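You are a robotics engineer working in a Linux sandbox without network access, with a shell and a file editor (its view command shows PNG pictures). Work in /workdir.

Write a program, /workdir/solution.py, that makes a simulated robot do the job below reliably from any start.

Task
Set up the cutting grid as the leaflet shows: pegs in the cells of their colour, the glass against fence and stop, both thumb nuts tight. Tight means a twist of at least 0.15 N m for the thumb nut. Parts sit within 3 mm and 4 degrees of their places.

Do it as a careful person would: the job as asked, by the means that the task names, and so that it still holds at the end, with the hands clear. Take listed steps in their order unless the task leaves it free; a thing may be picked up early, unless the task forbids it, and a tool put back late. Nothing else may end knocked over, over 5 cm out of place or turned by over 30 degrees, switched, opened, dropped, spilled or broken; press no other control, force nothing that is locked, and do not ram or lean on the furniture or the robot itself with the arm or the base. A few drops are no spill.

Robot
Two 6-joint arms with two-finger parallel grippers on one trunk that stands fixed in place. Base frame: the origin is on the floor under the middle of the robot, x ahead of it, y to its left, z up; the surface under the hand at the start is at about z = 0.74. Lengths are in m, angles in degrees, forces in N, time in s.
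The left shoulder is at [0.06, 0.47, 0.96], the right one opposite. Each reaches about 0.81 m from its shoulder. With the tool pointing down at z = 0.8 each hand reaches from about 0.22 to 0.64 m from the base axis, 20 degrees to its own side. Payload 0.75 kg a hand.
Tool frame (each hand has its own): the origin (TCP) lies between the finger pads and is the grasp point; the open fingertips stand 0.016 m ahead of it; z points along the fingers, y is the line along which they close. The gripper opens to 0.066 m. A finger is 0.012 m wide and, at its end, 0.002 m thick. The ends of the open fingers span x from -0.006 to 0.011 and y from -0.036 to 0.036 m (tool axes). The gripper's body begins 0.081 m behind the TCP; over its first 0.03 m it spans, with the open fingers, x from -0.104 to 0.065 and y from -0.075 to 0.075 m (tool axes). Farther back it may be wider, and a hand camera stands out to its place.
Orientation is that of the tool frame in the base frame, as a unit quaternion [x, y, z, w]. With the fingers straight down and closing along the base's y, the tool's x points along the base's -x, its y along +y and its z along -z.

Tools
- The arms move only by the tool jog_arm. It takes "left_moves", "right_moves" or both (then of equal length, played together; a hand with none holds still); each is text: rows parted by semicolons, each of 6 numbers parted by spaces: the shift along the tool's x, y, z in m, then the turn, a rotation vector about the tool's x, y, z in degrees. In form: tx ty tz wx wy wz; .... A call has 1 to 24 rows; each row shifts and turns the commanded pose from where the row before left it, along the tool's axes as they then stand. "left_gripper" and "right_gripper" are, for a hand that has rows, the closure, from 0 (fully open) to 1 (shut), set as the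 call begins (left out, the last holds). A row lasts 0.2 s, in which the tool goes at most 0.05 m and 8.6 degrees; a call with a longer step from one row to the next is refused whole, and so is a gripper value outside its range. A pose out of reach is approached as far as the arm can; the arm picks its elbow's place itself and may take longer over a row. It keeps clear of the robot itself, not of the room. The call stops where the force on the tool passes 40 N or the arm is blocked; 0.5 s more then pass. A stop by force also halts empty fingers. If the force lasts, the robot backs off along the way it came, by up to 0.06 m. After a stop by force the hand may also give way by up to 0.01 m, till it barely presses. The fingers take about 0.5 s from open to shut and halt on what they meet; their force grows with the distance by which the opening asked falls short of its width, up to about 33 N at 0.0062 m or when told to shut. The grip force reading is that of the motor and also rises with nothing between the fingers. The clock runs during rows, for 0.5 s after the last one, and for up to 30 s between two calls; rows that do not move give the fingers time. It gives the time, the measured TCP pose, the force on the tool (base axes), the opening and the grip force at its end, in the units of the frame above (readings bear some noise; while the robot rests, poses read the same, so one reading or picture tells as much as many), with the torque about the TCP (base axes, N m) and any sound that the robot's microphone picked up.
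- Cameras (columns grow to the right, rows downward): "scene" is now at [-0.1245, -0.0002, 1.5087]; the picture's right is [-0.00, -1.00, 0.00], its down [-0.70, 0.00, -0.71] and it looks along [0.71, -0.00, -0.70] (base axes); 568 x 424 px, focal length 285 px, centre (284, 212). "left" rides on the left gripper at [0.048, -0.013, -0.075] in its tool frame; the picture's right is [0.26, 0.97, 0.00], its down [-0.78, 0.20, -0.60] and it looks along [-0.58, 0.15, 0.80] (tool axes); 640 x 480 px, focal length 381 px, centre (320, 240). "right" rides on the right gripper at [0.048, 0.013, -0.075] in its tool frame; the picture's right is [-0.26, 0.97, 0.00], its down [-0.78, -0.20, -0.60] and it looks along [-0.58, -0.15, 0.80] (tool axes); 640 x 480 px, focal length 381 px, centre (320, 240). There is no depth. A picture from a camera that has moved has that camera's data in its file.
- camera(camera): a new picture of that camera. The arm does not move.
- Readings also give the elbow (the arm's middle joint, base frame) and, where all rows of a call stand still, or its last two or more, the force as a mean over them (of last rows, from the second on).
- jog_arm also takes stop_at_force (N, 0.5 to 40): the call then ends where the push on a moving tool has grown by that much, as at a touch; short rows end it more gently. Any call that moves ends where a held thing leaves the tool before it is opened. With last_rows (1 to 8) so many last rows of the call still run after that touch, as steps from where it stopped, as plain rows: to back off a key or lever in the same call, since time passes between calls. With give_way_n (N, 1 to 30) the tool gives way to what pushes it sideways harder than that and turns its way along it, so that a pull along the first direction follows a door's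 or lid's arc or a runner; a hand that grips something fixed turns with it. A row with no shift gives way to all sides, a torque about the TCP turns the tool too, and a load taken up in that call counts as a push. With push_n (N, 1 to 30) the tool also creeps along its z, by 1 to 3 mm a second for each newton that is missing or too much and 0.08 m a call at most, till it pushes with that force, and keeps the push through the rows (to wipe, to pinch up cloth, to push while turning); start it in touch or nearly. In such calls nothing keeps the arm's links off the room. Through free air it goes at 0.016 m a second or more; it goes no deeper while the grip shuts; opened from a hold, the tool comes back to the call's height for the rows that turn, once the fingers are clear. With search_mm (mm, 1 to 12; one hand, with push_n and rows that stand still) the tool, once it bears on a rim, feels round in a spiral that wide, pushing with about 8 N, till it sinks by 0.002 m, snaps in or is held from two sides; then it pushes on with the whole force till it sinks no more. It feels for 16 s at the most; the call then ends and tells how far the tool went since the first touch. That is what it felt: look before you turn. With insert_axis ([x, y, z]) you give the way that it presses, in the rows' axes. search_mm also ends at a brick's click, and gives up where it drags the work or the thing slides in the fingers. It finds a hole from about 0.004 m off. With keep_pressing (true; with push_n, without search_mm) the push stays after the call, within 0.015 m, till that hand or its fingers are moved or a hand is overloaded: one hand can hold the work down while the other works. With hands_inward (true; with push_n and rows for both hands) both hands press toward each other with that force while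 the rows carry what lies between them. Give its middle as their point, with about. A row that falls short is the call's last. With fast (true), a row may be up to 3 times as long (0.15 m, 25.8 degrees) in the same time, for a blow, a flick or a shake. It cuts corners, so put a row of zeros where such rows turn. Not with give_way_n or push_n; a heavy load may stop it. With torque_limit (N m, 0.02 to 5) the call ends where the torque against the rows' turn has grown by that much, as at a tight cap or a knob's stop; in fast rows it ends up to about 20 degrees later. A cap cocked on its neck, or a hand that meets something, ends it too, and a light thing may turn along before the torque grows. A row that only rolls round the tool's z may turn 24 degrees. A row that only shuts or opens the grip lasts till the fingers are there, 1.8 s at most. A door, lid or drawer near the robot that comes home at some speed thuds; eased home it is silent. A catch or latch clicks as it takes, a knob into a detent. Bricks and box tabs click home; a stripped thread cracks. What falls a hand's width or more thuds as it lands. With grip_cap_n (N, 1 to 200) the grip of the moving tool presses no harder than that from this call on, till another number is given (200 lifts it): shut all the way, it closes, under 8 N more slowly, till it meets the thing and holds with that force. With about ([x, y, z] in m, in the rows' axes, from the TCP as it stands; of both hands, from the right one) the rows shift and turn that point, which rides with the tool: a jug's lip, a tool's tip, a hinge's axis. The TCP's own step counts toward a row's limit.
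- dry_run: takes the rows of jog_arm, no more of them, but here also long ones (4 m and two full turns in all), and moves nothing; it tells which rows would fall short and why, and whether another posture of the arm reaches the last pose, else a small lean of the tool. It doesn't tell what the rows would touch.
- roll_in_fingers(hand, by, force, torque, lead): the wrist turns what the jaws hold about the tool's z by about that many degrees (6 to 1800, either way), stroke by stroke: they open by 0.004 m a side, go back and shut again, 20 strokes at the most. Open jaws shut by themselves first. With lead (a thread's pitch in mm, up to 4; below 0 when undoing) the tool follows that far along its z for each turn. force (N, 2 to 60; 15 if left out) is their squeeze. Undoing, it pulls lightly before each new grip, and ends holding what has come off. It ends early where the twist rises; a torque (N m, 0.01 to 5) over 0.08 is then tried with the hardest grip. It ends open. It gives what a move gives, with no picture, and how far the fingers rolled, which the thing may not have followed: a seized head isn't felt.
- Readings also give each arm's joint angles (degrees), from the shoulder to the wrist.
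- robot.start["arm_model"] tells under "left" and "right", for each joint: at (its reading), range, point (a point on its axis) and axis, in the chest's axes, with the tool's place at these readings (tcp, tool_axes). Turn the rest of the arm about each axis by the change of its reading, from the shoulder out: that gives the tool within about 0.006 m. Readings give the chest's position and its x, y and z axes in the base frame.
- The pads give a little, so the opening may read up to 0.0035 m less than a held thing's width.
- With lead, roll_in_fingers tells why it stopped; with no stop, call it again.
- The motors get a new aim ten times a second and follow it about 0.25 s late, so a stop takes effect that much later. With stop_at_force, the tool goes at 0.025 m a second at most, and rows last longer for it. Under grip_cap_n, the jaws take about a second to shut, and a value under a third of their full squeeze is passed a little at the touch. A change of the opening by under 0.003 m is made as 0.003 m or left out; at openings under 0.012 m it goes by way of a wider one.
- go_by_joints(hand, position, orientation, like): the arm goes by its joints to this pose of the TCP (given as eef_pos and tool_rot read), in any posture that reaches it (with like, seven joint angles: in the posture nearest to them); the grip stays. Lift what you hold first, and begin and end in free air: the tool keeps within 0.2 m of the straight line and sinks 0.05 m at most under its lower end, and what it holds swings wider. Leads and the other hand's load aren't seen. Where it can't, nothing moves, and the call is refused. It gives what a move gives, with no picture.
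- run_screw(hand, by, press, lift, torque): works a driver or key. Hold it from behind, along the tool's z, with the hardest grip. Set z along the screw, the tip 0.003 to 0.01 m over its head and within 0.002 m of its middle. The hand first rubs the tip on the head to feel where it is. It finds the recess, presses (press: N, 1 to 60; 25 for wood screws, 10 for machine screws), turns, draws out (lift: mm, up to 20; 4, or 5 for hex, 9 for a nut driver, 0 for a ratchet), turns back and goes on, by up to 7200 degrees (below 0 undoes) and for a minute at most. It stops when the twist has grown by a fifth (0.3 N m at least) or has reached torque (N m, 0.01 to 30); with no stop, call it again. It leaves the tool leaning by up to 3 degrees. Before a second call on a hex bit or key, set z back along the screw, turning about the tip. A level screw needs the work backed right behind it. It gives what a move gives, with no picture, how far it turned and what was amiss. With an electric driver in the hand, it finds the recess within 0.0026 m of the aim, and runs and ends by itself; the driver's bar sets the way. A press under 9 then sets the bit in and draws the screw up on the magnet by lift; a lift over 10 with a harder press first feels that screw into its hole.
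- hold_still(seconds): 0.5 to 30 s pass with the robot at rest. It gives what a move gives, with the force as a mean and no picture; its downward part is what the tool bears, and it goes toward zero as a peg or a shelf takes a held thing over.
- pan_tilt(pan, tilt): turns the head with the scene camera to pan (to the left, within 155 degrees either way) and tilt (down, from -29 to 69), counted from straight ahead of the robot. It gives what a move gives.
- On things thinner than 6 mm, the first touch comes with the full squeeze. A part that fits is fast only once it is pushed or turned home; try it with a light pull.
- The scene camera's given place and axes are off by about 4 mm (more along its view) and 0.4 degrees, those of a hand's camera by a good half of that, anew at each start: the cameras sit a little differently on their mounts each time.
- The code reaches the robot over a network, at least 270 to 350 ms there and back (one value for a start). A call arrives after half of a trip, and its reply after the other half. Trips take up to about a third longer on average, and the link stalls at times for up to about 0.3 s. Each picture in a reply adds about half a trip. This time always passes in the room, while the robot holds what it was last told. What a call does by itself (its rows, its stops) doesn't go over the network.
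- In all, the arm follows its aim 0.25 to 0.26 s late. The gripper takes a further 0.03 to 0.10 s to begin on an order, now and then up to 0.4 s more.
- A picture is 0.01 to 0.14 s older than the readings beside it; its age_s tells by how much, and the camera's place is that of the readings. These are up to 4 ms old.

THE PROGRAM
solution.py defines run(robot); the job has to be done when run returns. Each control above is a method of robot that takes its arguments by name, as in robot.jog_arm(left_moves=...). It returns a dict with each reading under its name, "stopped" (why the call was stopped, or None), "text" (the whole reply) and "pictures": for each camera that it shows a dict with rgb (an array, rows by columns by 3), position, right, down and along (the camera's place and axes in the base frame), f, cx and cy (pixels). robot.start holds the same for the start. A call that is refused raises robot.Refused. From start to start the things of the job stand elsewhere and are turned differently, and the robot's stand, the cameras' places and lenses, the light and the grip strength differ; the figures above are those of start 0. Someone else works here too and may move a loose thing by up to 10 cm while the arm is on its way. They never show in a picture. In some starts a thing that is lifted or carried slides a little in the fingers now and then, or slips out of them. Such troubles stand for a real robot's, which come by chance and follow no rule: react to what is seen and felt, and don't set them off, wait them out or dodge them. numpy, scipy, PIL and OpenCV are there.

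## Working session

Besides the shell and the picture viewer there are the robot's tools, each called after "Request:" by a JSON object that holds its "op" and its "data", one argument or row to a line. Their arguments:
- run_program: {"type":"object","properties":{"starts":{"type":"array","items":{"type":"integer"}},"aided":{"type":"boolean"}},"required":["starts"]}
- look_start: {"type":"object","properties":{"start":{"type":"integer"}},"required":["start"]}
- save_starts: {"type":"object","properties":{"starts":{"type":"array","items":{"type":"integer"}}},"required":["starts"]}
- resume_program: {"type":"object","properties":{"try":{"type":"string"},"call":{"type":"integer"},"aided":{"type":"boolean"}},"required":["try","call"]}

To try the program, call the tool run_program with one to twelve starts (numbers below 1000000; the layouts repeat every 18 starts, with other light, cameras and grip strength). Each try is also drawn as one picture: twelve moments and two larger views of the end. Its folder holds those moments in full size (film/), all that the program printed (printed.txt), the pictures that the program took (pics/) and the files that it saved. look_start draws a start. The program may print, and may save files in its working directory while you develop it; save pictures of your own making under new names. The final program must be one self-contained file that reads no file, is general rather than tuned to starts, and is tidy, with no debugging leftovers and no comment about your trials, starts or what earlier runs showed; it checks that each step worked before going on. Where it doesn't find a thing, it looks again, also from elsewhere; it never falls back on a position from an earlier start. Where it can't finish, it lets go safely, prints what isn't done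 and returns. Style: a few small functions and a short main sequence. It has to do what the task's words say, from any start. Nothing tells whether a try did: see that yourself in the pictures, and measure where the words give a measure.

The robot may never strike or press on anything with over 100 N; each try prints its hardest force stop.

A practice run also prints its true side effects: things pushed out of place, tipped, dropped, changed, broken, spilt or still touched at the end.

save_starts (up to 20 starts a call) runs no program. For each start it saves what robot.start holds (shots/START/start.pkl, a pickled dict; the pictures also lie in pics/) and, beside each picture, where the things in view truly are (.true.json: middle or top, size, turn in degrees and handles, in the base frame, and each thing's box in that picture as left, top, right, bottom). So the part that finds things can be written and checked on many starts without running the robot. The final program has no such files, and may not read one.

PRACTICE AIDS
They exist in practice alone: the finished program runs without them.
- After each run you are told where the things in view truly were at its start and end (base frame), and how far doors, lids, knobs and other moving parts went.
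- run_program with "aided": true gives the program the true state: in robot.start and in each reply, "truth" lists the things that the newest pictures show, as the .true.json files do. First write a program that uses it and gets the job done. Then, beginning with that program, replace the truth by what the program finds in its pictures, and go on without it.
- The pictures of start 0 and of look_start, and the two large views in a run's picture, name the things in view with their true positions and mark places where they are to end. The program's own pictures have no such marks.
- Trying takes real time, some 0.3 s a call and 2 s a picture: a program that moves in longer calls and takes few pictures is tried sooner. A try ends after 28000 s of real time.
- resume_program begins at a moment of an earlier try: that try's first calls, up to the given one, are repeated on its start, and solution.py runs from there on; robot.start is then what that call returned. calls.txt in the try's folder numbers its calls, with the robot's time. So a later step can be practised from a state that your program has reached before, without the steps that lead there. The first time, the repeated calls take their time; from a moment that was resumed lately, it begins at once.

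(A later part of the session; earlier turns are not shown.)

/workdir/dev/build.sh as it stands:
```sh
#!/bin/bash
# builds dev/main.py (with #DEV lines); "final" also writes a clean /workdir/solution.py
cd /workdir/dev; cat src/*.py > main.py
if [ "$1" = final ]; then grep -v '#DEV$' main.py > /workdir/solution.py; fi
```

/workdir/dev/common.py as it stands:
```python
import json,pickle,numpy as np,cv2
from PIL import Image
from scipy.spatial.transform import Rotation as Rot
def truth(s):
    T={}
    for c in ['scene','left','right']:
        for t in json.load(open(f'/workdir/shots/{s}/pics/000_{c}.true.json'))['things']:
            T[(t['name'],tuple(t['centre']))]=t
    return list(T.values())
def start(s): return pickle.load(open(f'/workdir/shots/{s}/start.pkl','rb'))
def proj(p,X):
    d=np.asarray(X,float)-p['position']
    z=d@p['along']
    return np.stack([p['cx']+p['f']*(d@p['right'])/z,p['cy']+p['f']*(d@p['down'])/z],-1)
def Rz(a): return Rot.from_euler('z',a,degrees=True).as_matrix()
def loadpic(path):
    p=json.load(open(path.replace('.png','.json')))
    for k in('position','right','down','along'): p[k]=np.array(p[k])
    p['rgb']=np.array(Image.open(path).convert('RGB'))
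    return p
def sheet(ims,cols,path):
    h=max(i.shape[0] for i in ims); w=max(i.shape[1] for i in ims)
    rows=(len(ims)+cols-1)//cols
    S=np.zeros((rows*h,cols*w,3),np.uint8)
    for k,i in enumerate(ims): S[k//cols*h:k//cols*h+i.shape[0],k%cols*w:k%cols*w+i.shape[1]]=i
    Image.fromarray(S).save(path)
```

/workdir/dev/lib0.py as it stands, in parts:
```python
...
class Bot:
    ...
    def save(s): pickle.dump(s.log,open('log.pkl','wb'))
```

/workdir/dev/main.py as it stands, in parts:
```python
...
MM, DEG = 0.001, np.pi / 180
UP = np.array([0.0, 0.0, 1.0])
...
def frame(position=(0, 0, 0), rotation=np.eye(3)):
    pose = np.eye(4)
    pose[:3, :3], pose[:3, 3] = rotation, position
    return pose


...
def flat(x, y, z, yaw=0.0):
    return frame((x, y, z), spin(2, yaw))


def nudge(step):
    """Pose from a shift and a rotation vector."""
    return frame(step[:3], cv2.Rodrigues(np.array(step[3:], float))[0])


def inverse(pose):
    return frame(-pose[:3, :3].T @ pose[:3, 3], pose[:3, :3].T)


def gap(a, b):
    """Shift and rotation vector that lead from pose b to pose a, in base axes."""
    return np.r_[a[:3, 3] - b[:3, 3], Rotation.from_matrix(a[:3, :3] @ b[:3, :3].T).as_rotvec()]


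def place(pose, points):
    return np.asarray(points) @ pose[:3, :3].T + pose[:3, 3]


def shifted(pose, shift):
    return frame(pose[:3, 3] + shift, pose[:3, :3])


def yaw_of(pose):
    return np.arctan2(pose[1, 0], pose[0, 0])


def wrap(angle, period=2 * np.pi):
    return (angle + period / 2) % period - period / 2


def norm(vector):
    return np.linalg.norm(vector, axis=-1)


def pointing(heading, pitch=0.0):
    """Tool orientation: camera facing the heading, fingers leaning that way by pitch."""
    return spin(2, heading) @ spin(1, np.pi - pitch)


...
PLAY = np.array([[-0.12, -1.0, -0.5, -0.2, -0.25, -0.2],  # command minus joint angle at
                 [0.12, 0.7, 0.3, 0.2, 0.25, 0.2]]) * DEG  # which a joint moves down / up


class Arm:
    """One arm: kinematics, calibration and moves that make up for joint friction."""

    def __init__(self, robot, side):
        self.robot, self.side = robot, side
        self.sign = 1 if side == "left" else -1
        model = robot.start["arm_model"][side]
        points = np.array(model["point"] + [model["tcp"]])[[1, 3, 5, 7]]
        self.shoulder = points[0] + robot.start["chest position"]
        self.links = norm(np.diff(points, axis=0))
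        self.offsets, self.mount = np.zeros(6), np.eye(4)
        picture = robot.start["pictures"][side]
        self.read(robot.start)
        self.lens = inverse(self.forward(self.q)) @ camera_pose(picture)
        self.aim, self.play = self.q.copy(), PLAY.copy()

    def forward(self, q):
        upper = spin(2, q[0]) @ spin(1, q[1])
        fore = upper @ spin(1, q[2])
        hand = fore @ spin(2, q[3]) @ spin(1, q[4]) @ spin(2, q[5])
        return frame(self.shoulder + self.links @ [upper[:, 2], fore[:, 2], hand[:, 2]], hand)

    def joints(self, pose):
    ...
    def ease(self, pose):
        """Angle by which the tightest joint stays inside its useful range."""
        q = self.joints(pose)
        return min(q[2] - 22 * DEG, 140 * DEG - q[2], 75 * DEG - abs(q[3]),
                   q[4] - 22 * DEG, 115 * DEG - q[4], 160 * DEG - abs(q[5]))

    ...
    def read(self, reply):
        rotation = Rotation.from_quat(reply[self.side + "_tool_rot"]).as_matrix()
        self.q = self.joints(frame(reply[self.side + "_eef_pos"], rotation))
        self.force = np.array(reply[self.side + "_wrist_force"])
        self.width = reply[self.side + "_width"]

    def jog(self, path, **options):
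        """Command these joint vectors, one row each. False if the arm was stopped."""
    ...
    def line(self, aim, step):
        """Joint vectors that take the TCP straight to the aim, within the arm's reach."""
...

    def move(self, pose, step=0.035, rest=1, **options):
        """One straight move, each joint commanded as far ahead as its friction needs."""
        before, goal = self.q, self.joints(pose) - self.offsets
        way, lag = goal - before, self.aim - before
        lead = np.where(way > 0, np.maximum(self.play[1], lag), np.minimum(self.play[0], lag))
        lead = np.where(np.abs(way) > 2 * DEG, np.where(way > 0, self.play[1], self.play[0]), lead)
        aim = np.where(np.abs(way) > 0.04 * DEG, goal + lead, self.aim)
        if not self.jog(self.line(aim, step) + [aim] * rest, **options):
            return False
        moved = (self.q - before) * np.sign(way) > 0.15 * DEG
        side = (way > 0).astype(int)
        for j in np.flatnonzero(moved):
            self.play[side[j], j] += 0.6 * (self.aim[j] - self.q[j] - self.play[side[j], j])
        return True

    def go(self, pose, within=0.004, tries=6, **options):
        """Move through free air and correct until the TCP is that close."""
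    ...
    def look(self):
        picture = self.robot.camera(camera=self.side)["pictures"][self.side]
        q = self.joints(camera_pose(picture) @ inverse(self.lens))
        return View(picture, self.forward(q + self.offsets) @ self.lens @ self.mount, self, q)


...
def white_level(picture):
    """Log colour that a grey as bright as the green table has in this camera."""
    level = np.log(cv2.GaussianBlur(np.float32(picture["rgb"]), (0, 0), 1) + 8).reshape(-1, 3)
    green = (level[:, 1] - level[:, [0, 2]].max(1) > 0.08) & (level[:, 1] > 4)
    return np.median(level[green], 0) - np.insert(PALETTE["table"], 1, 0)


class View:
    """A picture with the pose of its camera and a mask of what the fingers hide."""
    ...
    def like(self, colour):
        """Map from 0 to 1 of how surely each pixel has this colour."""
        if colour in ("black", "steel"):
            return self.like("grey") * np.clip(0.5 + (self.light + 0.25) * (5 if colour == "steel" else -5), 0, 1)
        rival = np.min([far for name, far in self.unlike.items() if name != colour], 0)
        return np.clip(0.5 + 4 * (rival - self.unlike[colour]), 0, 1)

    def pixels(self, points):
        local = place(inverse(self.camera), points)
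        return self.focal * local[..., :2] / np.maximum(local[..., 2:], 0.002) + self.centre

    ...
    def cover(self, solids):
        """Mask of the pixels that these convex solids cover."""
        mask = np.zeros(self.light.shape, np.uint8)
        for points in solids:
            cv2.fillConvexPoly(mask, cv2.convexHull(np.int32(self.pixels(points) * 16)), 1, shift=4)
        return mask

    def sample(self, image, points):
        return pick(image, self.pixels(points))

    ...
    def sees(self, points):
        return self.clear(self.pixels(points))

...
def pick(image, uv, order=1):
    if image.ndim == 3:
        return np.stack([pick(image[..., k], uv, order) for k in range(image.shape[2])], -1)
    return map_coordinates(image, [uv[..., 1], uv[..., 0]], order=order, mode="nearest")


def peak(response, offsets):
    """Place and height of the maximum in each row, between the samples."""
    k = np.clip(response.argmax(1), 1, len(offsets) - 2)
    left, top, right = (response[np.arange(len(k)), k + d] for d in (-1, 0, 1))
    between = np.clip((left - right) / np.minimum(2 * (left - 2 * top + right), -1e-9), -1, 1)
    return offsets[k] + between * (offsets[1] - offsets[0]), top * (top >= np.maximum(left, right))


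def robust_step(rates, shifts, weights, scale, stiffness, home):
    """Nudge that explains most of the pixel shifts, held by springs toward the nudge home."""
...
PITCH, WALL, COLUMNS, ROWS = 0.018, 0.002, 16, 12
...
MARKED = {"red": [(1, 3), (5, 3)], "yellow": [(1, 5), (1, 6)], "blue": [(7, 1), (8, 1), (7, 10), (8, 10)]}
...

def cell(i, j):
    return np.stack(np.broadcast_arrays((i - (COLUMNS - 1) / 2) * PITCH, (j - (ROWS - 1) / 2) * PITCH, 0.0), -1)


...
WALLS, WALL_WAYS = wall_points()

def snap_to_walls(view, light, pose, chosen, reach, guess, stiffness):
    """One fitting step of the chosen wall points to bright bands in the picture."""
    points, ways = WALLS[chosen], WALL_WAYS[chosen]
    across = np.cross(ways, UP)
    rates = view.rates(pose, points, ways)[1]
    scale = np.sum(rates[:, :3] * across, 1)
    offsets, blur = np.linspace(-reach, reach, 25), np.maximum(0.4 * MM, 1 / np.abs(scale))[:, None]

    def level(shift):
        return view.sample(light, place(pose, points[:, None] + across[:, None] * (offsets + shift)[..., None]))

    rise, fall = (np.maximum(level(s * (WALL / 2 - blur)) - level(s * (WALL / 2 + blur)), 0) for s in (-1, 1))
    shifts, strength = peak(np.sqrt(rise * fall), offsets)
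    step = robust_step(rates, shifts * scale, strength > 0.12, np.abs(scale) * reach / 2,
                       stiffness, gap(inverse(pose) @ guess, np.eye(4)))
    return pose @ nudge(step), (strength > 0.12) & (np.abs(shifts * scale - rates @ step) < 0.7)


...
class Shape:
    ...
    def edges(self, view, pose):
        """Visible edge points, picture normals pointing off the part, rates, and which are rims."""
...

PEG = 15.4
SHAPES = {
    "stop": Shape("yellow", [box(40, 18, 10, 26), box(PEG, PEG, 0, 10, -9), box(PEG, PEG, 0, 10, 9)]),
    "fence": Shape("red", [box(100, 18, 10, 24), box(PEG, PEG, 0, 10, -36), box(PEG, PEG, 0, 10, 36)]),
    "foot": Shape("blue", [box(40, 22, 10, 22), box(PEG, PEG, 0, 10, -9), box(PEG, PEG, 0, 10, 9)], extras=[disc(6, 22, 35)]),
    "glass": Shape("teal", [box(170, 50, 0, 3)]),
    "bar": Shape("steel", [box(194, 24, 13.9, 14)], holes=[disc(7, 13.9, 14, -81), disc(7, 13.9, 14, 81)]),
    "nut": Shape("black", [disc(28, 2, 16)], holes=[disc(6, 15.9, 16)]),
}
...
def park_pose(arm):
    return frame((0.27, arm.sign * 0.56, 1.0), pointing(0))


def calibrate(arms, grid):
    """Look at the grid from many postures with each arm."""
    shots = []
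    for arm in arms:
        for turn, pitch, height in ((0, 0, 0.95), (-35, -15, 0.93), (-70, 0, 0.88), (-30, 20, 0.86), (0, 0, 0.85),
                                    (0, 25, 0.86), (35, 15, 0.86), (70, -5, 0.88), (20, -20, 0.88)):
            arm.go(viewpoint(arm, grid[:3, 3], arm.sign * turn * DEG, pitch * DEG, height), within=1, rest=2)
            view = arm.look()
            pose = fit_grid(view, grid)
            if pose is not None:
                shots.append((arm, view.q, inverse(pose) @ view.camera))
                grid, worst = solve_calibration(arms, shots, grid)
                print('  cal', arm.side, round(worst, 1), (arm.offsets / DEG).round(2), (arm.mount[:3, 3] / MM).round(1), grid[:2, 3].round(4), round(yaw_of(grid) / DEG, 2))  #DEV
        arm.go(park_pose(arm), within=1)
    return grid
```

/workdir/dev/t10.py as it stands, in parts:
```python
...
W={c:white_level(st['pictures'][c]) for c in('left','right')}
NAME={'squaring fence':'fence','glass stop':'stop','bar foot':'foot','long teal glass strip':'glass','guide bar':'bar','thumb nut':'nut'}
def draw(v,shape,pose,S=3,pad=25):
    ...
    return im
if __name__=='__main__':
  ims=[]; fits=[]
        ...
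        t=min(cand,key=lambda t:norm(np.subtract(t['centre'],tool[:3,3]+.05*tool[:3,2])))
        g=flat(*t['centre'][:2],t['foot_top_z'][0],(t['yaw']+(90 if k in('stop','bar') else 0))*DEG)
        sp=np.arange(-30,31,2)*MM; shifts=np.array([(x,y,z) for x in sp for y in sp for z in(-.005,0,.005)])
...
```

View /workdir/dev/v.png

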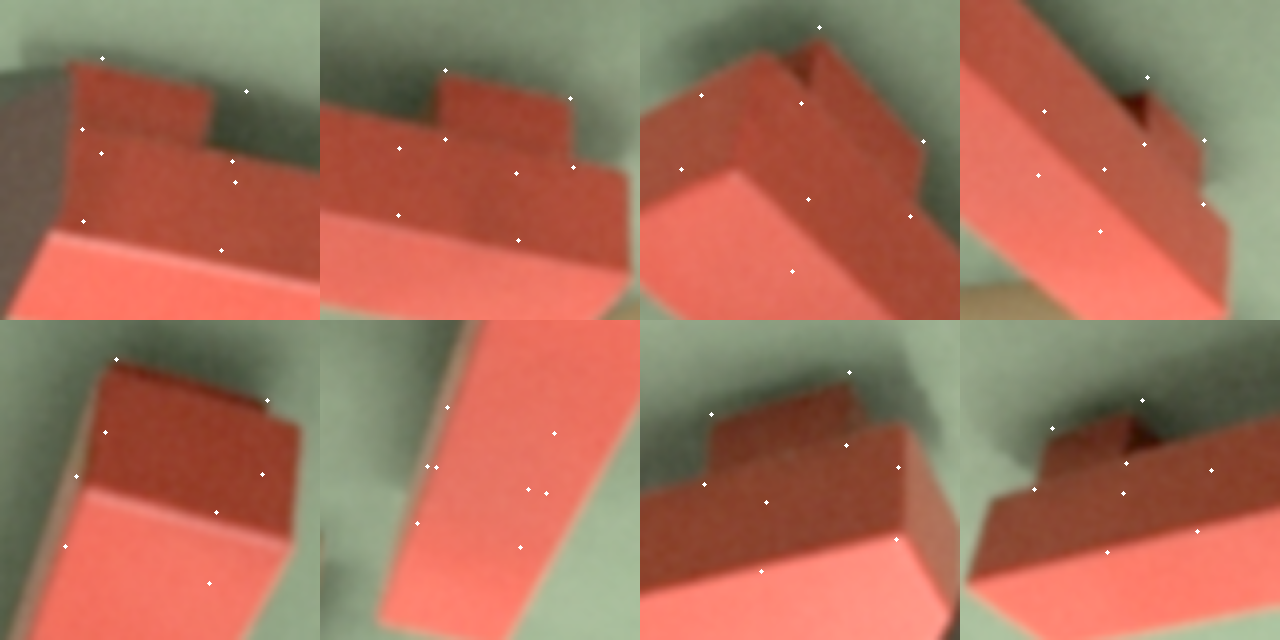

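```bash
cd /workdir/dev; sed -i 's/^PEG = 15.4/PEG = 15.2/; s/box(PEG, PEG, 0, 10/box(PEG, PEG, 1, 10/g; s/disc(28, 2, 16)\], holes=\[disc(6, 15.9/disc(28, 4, 16)], holes=[disc(6.5, 15.9/' src/e_parts.py; ./build.sh; cat > lay.py <<'EOF'
from common import *
from main import *
NAME={'squaring fence':'fence','glass stop':'stop','bar foot':'foot','long teal glass strip':'glass','guide bar':'bar','thumb nut':'nut','waffle cutting grid':'grid','strip rest':'rest','cutting grid leaflet':'leaflet'}
def tpose(t):
    k=NAME[t['name']]
    return k,flat(*t['centre'][:2],t['foot_top_z'][k=='grid'],(t['yaw']+(90 if k in('stop','bar') else 0))*DEG)
def layout(s): return [tpose(t) for t in truth(s) if t['name'] in NAME]
if __name__=='__main__':
  ims=[]
  for s in range(18):
    out=[]; im=np.full((270,520,3),255,np.uint8); P=lambda X:np.int32(np.c_[260-X[:,1]*400,270-(X[:,0]-.15)*400])
    for sg in(1,-1): cv2.circle(im,tuple(P(np.array([[.06,.47*sg]]))[0]),int(.585*400),(200,200,200))
    for k,p in layout(s):
        sz={'grid':(.29,.218),'rest':(.15,.06),'leaflet':(.42,.193)}.get(k) or SHAPES[k].size[:2]
        c=place(p,np.array([(1,1,0),(-1,1,0),(-1,-1,0),(1,-1,0)])*[sz[0]/2,sz[1]/2,0])
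        cv2.polylines(im,[P(c)],True,{'fence':(255,0,0),'stop':(220,160,0),'foot':(0,0,255),'glass':(0,180,180),'nut':(0,0,0)}.get(k,(120,120,120)),1+(k in SHAPES))
        if k=='grid': cv2.circle(im,tuple(P(place(p,[[-.117,0,0]]))[0]),4,(220,160,0),-1)
        if k in SHAPES:
            d=p[:2,3]-[.06,.47*np.sign(p[1,3])]
            if norm(d)>.575: out.append('%s %.2f/%d'%(k,norm(d),wrap(yaw_of(p)-np.arctan2(d[1],d[0]),np.pi)/DEG))
    cv2.putText(im,str(s),(5,15),0,.6,(0,0,0)); cv2.rectangle(im,(0,0),(519,269),(0,0,0)); ims.append(im); print(s,out)
  sheet(ims,3,'v.png')
EOF
python lay.py
```

```text
0 ['nut 0.62/58']
1 ['foot 0.58/-43', 'bar 0.60/-61', 'nut 0.64/-59']
2 []
3 []
4 []
5 ['foot 0.65/12']
6 ['nut 0.70/84']
7 ['bar 0.59/8', 'nut 0.63/88']
8 ['bar 0.62/-72', 'nut 0.65/58']
9 ['glass 0.61/73']
10 ['glass 0.59/-56', 'nut 0.61/49']
11 ['bar 0.65/-27', 'nut 0.62/-22']
12 []
13 ['nut 0.68/19', 'nut 0.62/50']
14 []
15 []
16 ['foot 0.64/-86']
17 ['nut 0.58/-18']
```

View /workdir/dev/v.png

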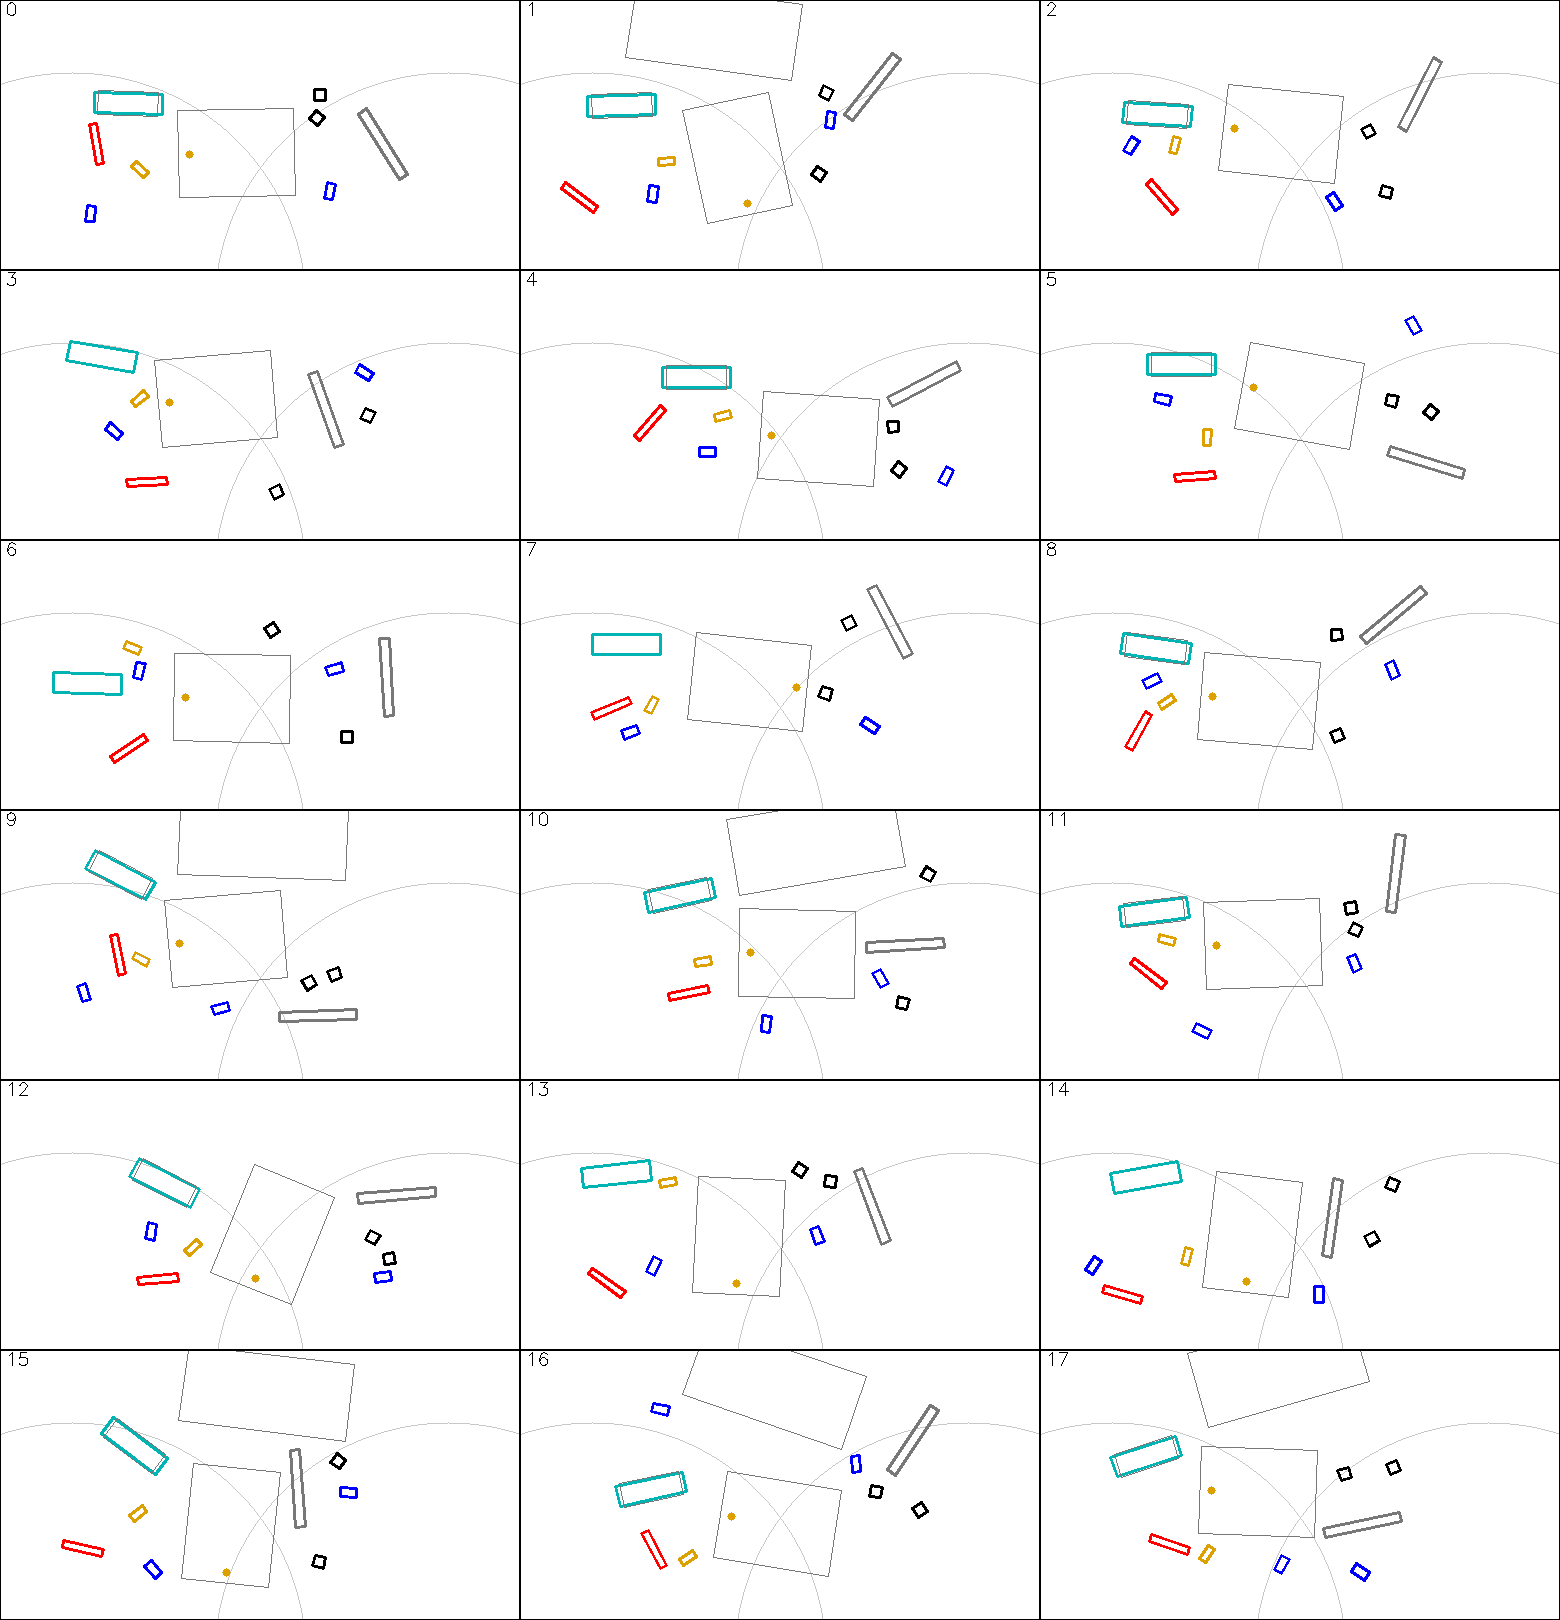

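```bash
cd /workdir/dev; python - <<'EOF'
import re
s=open('src/b_arm.py').read()
a=s.index('PLAY = '); b=s.index('class Arm')
s=s[:a]+'''PLAY = np.array([[-0.12, -2.0, -0.6, -0.1, -0.12, -0.15],   # command minus joint angle at
                 [0.12, -0.1, 0.0, 0.1, 0.12, 0.15]]) * DEG   # which a joint moves down / up


'''+s[b:]
s=s.replace('''        self.aim, self.play = self.q.copy(), PLAY.copy()
''','''        self.white = white_level(picture)
        self.aim, self.play = self.q.copy(), PLAY.copy()
''')
a=s.index('    def move('); b=s.index('    def go(')
s=s[:a]+'''    def move(self, pose, step=0.035, **options):
        """One straight move, each joint commanded as far ahead as its friction needs."""
        before, goal = self.q, self.joints(pose) - self.offsets
        way, lag = goal - before, self.aim - before
        low, high = self.play + np.outer([0.12, -0.12], self.play[1] - self.play[0])
        lead = np.where(way > 0, np.maximum(high, lag), np.minimum(low, lag))
        lead = np.where(np.abs(way) > 1.5 * DEG, np.where(way > 0, self.play[1], self.play[0]), lead)
        aim = np.where(np.abs(way) > SLACK, goal + lead, self.aim)
        if not self.jog(self.line(aim, step) + [aim] * 2, **options):
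            return False
        for j in (1, 2):
            if abs(way[j]) > 1.5 * DEG and abs(self.q[j] - goal[j]) < 1.2 * DEG:
                self.play[int(way[j] > 0), j] += 0.7 * (goal[j] - self.q[j])
        return True

    def reset(self, pose):
        """Go to a pose by an absolute order, so that the command is known exactly again."""
        self.aim = self.joints(pose) - self.offsets
        order = self.forward(self.aim)
        self.read(self.robot.go_by_joints(hand=self.side, position=order[:3, 3].tolist(),
                                          orientation=Rotation.from_matrix(order[:3, :3]).as_quat().tolist()))

'''+s[b:]
s=s.replace('''

class Arm:''','''SLACK = np.array([0.03, 0.04, 0.05, 0.1, 0.1, 0.15]) * DEG   # errors not worth a correction


class Arm:''').replace('''down / up
SLACK''','''down / up
SLACK''')
s=s.replace('''        return View(picture, self.forward(q + self.offsets) @ self.lens @ self.mount, self, q)
''','''        self.q, tool = q, self.forward(q + self.offsets)
        return View(picture, tool @ self.lens @ self.mount, self.white, tool, self.width)
''')
open('src/b_arm.py','w').write(s)

s=open('src/d_grid.py').read()
a=s.index('TINTS = '); b=s.index('def cell')
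s=s[:a]+'\n\n'+s[b:]
a=s.index('def snap_to_walls')
s=s[:a]+'''def snap_to_walls(view, pose, chosen, reach, guess, stiffness):
    """One fitting step of the chosen wall points to bright bands in the picture."""
    points, ways = WALLS[chosen], WALL_WAYS[chosen]
    across = np.cross(ways, UP)
    rates = view.rates(pose, points, ways)[1]
    scale = np.sum(rates[:, :3] * across, 1)
    offsets, blur = np.linspace(-reach, reach, 25), np.maximum(0.4 * MM, 1 / np.abs(scale))[:, None]

    def level(shift):
        return view.sample(view.light, place(pose, points[:, None] + across[:, None] * (offsets + shift)[..., None]))

    rise, fall = (np.maximum(level(s * (WALL / 2 - blur)) - level(s * (WALL / 2 + blur)), 0) for s in (-1, 1))
    shifts, strength = peak(np.sqrt(rise * fall), offsets)
    step = robust_step(rates, shifts * scale, strength > 0.12, np.abs(scale) * reach / 2,
                       stiffness, gap(inverse(pose) @ guess, np.eye(4)))
    return pose @ nudge(step), (strength > 0.12) & (np.abs(shifts * scale - rates @ step) < 0.8)


def match_cells(view, pose, clear):
    """Shift the lattice by whole cells so that its outline and colours fit; also the misfit."""
    margin = 3
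    i, j = np.mgrid[-margin:COLUMNS + margin, -margin:ROWS + margin]
    points = place(pose, cell(i, j)[:, :, None] + cell(np.array([7, 8, 7.5, 7.5]), np.array([5.5, 5.5, 5, 6])))
    seen = clear(points).all(-1)
    found = {colour: view.sample(view.like(colour), points).mean(-1) for colour in (*MARKED, "table")}
    expected = {colour: np.zeros(i.shape) for colour in MARKED}
    for colour, cells in MARKED.items():
        expected[colour][tuple(np.array(cells).T + margin)] = 1
    inside = (i >= 0) & (i < COLUMNS) & (j >= 0) & (j < ROWS)
    walled = view.sample(view.like("steel"), points).min(-1)

    def misfit(shift):
        within = np.roll(inside, shift, (0, 1))
        wrong = sum(4 * np.roll(expected[c], shift, (0, 1)) * (found[c] < 0.4) for c in MARKED)
        return np.sum(seen * (wrong + within * (found["table"] > 0.45) + ~within * walled * 0.3)) + 0.3 * norm(shift)

    shift = min(itertools.product(range(-margin, margin + 1), repeat=2), key=misfit)
    within = np.roll(inside, shift, (0, 1))
    return pose @ flat(shift[0] * PITCH, shift[1] * PITCH, 0), misfit(shift) - np.sum(seen * ~within * walled * 0.3)


def fit_grid(view, guess, solids=(), near=False):
    """The grid's pose from the lattice that these solids leave in sight; None if it doesn't fit."""
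    covered = cv2.dilate(view.cover(solids), np.ones((9, 9)))

    def clear(points):
        return view.sees(points) & (pick(covered, view.pixels(points), 0) == 0)

    seen = clear(place(guess, WALLS))
    if seen.sum() < 40:
        return None
    uv = view.pixels(place(guess, WALLS[seen]))
    seed = WALLS[seen][norm(uv - np.median(uv, 0)).argmin()]
    distance = norm(WALLS - seed)
    patch = WALLS[seen & (distance < 0.05)]
    span = np.arange(-9, 9, 1.5) * MM
    tried = [guess @ flat(*seed + [x, y, 0], turn * DEG) @ frame(-seed)
             for x in span for y in span for turn in ((-2, 0, 2) if near else (-6, -3, 0, 3, 6))]
    pose = tried[view.sample(view.light, np.array([place(t, patch) for t in tried])).mean(1).argmax()]
    springs = np.array([1e4, 1e4, 1e6, 4e4, 4e4, 4e3] if near else [1e4] * 3 + [4e3] * 3)
    for radius, reach in ((45, 4), (60, 4), (80, 4), (110, 4), (150, 4), (400, 3), (400, 2)):
        chosen = clear(place(pose, WALLS)) & (distance < radius * MM)
        pose, good = snap_to_walls(view, pose, chosen, reach * MM, guess, springs)
    pose, misfit = match_cells(view, pose, clear)
    for reach in (2, 1.2, 1):
        pose, good = snap_to_walls(view, pose, clear(place(pose, WALLS)), reach * MM, pose, springs / 100)
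    print('   grid fit', good.sum(), len(good), 'misfit', round(misfit, 1), (gap(pose, guess) / ([MM] * 3 + [DEG] * 3)).round(1))  #DEV
    return pose if good.sum() > 30 and good.mean() > 0.6 and misfit < 7 else None


'''
open('src/d_grid.py','w').write(s)
s=open('src/f_cal.py').read()
s=s.replace(', within=1, rest=2)',', within=1)').replace('(arm, view.q,','(arm, arm.q,')
open('src/f_cal.py','w').write(s)
EOF
sed -n 1,12p src/b_arm.py; cat > dbg.py <<'EOF'
"""dev helpers: keep every view, draw fits"""
import sys,pickle,os; sys.path.insert(0,'/workdir/dev')
import main
from main import *
from PIL import Image
np.set_printoptions(suppress=True,linewidth=200,precision=2)
U=np.array([MM]*3+[DEG]*3)
NAME={'squaring fence':'fence','glass stop':'stop','bar foot':'foot','long teal glass strip':'glass','guide bar':'bar','thumb nut':'nut','waffle cutting grid':'grid','strip rest':'rest','cutting grid leaflet':'leaflet'}
def tpose(t):
    k=NAME[t['name']]
    return k,flat(*t['centre'][:2],t['foot_top_z'][k=='grid'],(t['yaw']+(90 if k in('stop','bar') else 0))*DEG)
N=[0]
def draw(v,items,name=None,grid=None):
    im=np.clip(v.rgb*1.4,0,255).astype(np.uint8); im[v.hidden>0]//=2; im[v.hidden>0,2]+=40
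    def dots(uv,c):
        for p in uv[(np.abs(uv)<2000).all(1)]: cv2.circle(im,tuple(np.int32(p*16)),12,c,-1,cv2.LINE_AA,4)
    if grid is not None: P=place(grid,WALLS); dots(v.pixels(P[v.sees(P)]),(255,0,255))
    for shape,pose,*c in items:
        pts,n,r,rim=shape.edges(v,pose); dots(v.pixels(place(pose,pts)),c[0] if c else (0,255,255))
    if name:
        N[0]+=1; Image.fromarray(im).save('d%03d_%s.jpg'%(N[0],name),quality=90)
    return im
def savecal(arms,grid,path): pickle.dump(([(a.offsets,a.mount,a.play) for a in arms],grid),open(path,'wb'))
def loadcal(arms,path):
    c,grid=pickle.load(open(path,'rb'))
    for a,x in zip(arms,c): a.offsets,a.mount,a.play=x
    return grid
EOF
./build.sh; cd ..; cat > solution.py <<'EOF'
import sys; sys.path.insert(0,'/workdir/dev')
from dbg import *
def run(robot):
    arms=[Arm(robot,s) for s in('left','right')]; L,R=arms
    for a in arms: a.go(park_pose(a),within=1); a.reset(park_pose(a))
    T=[tpose(t) for t in robot.camera(camera='scene')['truth'] if t['name'] in NAME]
    grid=calibrate(arms,[p for k,p in T if k=='grid'][0]@flat(.006,-.005,0,.02))
    savecal(arms,grid,'cal.pkl')
    rng=np.random.default_rng(0)
    for a in arms:
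        for k in range(4):
            while True:
                p=frame([rng.uniform(.28,.6),a.sign*rng.uniform(-.05,.4),.85],pointing(rng.uniform(-2,2),0))
                if a.ease(p)>0 and abs(a.joints(p)[5])<1.6 and p[0,3]<.55: break
            for dz,n in((0,1),(-.03,3),(-.033,1),(-.036,1),(-.039,1)):
                for i in range(n):
                    t=shifted(p,dz*UP); a.move(t); e=gap(a.pose,t)
                    print(a.side,dz,(e/U).round(1),'jerr',((a.q+a.offsets-a.joints(t))/DEG).round(2),'lag',((a.aim-a.q)/DEG).round(2),(a.play[:,1:3].T/DEG).ravel())
            a.move(p)
        a.go(park_pose(a),within=1)
EOF
```

```text
# ---------------------------------------------------------------- arms

TIP = 0.016                                              # fingertips ahead of the TCP
OPEN = 0.066
PLAY = np.array([[-0.12, -2.0, -0.6, -0.1, -0.12, -0.15],   # command minus joint angle at
                 [0.12, -0.1, 0.0, 0.1, 0.12, 0.15]]) * DEG   # which a joint moves down / up
SLACK = np.array([0.03, 0.04, 0.05, 0.1, 0.1, 0.15]) * DEG   # errors not worth a correction


class Arm:
    """One arm: kinematics, calibration and moves that make up for joint friction."""
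```

Request:
{"op": "run_program", "data": {
  "starts": [4],
  "aided": true
}}

```text
start 4: the program ran to its end; ended at 245 s after 112 calls; force stops 0; side effects: none; picture: runs/014_start4/film.png
truly, at the start (base frame, m): waffle cutting grid middle [0.402, -0.096, 0.748], turned -94.0 degrees; squaring fence middle [0.443, 0.325, 0.752], turned 139.0 degrees; glass stop middle [0.46, 0.143, 0.753], turned -167.0 degrees; bar foot middle [0.37, 0.182, 0.757], turned -91.0 degrees; bar foot middle [0.31, -0.416, 0.757], turned -27.0 degrees; long teal glass strip middle [0.556, 0.21, 0.759], turned -90.0 degrees; guide bar middle [0.54, -0.361, 0.747], turned 28.0 degrees; thumb nut middle [0.433, -0.283, 0.748], turned -176.0 degrees; thumb nut middle [0.326, -0.297, 0.748], turned 140.0 degrees; strip rest middle [0.556, 0.21, 0.749], turned -90.0 degrees
truly, at the end (base frame, m): waffle cutting grid middle [0.402, -0.096, 0.748], turned -94.0 degrees; squaring fence middle [0.443, 0.325, 0.752], turned 139.0 degrees; glass stop middle [0.46, 0.143, 0.753], turned -167.0 degrees; bar foot middle [0.37, 0.182, 0.757], turned -91.0 degrees; bar foot middle [0.31, -0.416, 0.757], turned -27.0 degrees; long teal glass strip middle [0.556, 0.21, 0.759], turned -90.0 degrees; guide bar middle [0.54, -0.361, 0.747], turned 28.0 degrees; thumb nut middle [0.433, -0.283, 0.748], turned -176.0 degrees; thumb nut middle [0.326, -0.297, 0.748], turned 140.0 degrees
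[-1.83 -0.24 -1.   -0.56]
right -0.036 [ 0.1  0.2  1.4  0.1  0.1 -0. ] jerr [-0.05 -0.07 -0.16  0.17  0.23 -0.09] lag [-0.04 -2.33  0.59 -0.24 -0.72  0.23] [-1.83 -0.24 -1.   -0.56]
right -0.039 [ 0.4 -1.  -1.6 -0.1 -0.  -0.1] jerr [-0.07  0.1   0.12 -0.12 -0.17  0.03] lag [ 0.16 -0.53  0.46 -0.13 -0.55  0.12] [-1.83 -0.24 -1.   -0.56]
right 0 [ 1.   1.7 -2.1  0.2 -0.1 -0.4] jerr [ 0.04  0.35 -0.24  0.14 -0.35  0.37] lag [-0.16 -2.64 -0.32  0.06  0.23 -0.22] [-2.53 -0.24 -0.86 -0.39]
right -0.03 [ 2.   0.6 -0.2  0.2 -0.1  0. ] jerr [-0.1   0.27 -0.47  0.12 -0.04 -0.17] lag [-0.06 -0.51  0.08 -0.19 -0.08 -0.04] [-2.53 -0.43 -0.86 -0.06]
right -0.03 [ 0.8 -0.5 -1.7 -0.1 -0.   0. ] jerr [-0.05  0.26 -0.16 -0.1  -0.06 -0.03] lag [ 0.15 -2.54  0.24 -0.09 -0.06  0.15] [-2.53 -0.43 -0.86 -0.06]
right -0.03 [ 0.2 -0.6 -1.8 -0.2  0.   0. ] jerr [-0.    0.23 -0.06 -0.18 -0.03  0.05] lag [ 0.15 -2.77  0.29  0.25 -0.09  0.06] [-2.53 -0.43 -0.86 -0.06]
right -0.033 [-0.2 -0.   1.3 -0.2  0.   0. ] jerr [ 0.07 -0.03 -0.19 -0.18  0.37  0.13] lag [ 0.07 -2.76  0.48  0.44 -0.46 -0.01] [-2.53 -0.43 -0.86 -0.06]
right -0.036 [-1.9  1.2 -0.8  0.5 -0.  -0.3] jerr [ 0.07 -0.35  0.84  0.43 -0.79  0.16] lag [-0.16 -0.33 -0.36  0.01  0.32 -0.05] [-2.53 -0.43 -0.86 -0.06]
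right -0.039 [-0.2 -1.3 -1.7 -0.2  0.3 -0.1] jerr [-0.09  0.24 -0.12 -0.05  0.24  0.05] lag [-0.07 -0.57 -0.64 -0.02  0.08 -0.17] [-2.53 -0.43 -0.86 -0.06]
right 0 [ 1.8  0.4  2.9  0.1 -0.6  0.1] jerr [ 0.04 -0.35 -0.1  -0.16 -0.15  0.  ] lag [-0.16 -2.21  0.04  0.08  0.03 -0.15] [-2.32 -0.43 -1.15  0.01]
right -0.03 [ 0.4  0.3  1.4  0.2 -0.1  0.2] jerr [-0.07 -0.17 -0.06  0.22  0.11 -0.4 ] lag [-0.1  -0.25  0.07 -0.14 -0.23  0.25] [-2.32 -0.31 -1.15  0.05]
right -0.03 [ 0.2  0.1 -0.5  0.2 -0.1  0.2] jerr [-0.07  0.03  0.06  0.22 -0.22 -0.39] lag [ 0.16 -0.29  0.01 -0.36 -0.    0.63] [-2.32 -0.31 -1.15  0.05]
right -0.03 [ 2.1 -0.1  0.8 -0.1 -0.3 -0.5] jerr [-0.01  0.05 -0.27 -0.23 -0.06  0.62] lag [ 0.18 -0.3  -0.73 -0.12  0.15  0.02] [-2.32 -0.31 -1.15  0.05]
right -0.033 [ 0.8  0.8  0.1 -0.2 -0.3 -0.3] jerr [ 0.21  0.04 -0.09 -0.35 -0.13  0.7 ] lag [-0.05 -0.34 -0.    0.42  0.04 -0.82] [-2.32 -0.31 -1.15  0.05]
right -0.036 [0.3 1.6 1.2 0.3 0.  0.3] jerr [ 0.08 -0.07 -0.17  0.33  0.17 -0.46] lag [-0.17 -0.27  0.17  0.09 -0.26 -0.36] [-2.32 -0.31 -1.15  0.05]
right -0.039 [-0.4  0.3 -0.8  0.2 -0.1  0.1] jerr [ 0.    0.    0.2   0.16 -0.32 -0.24] lag [-0.18 -0.27 -0.03 -0.24  0.06  0.35] [-2.32 -0.31 -1.15  0.05]
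```

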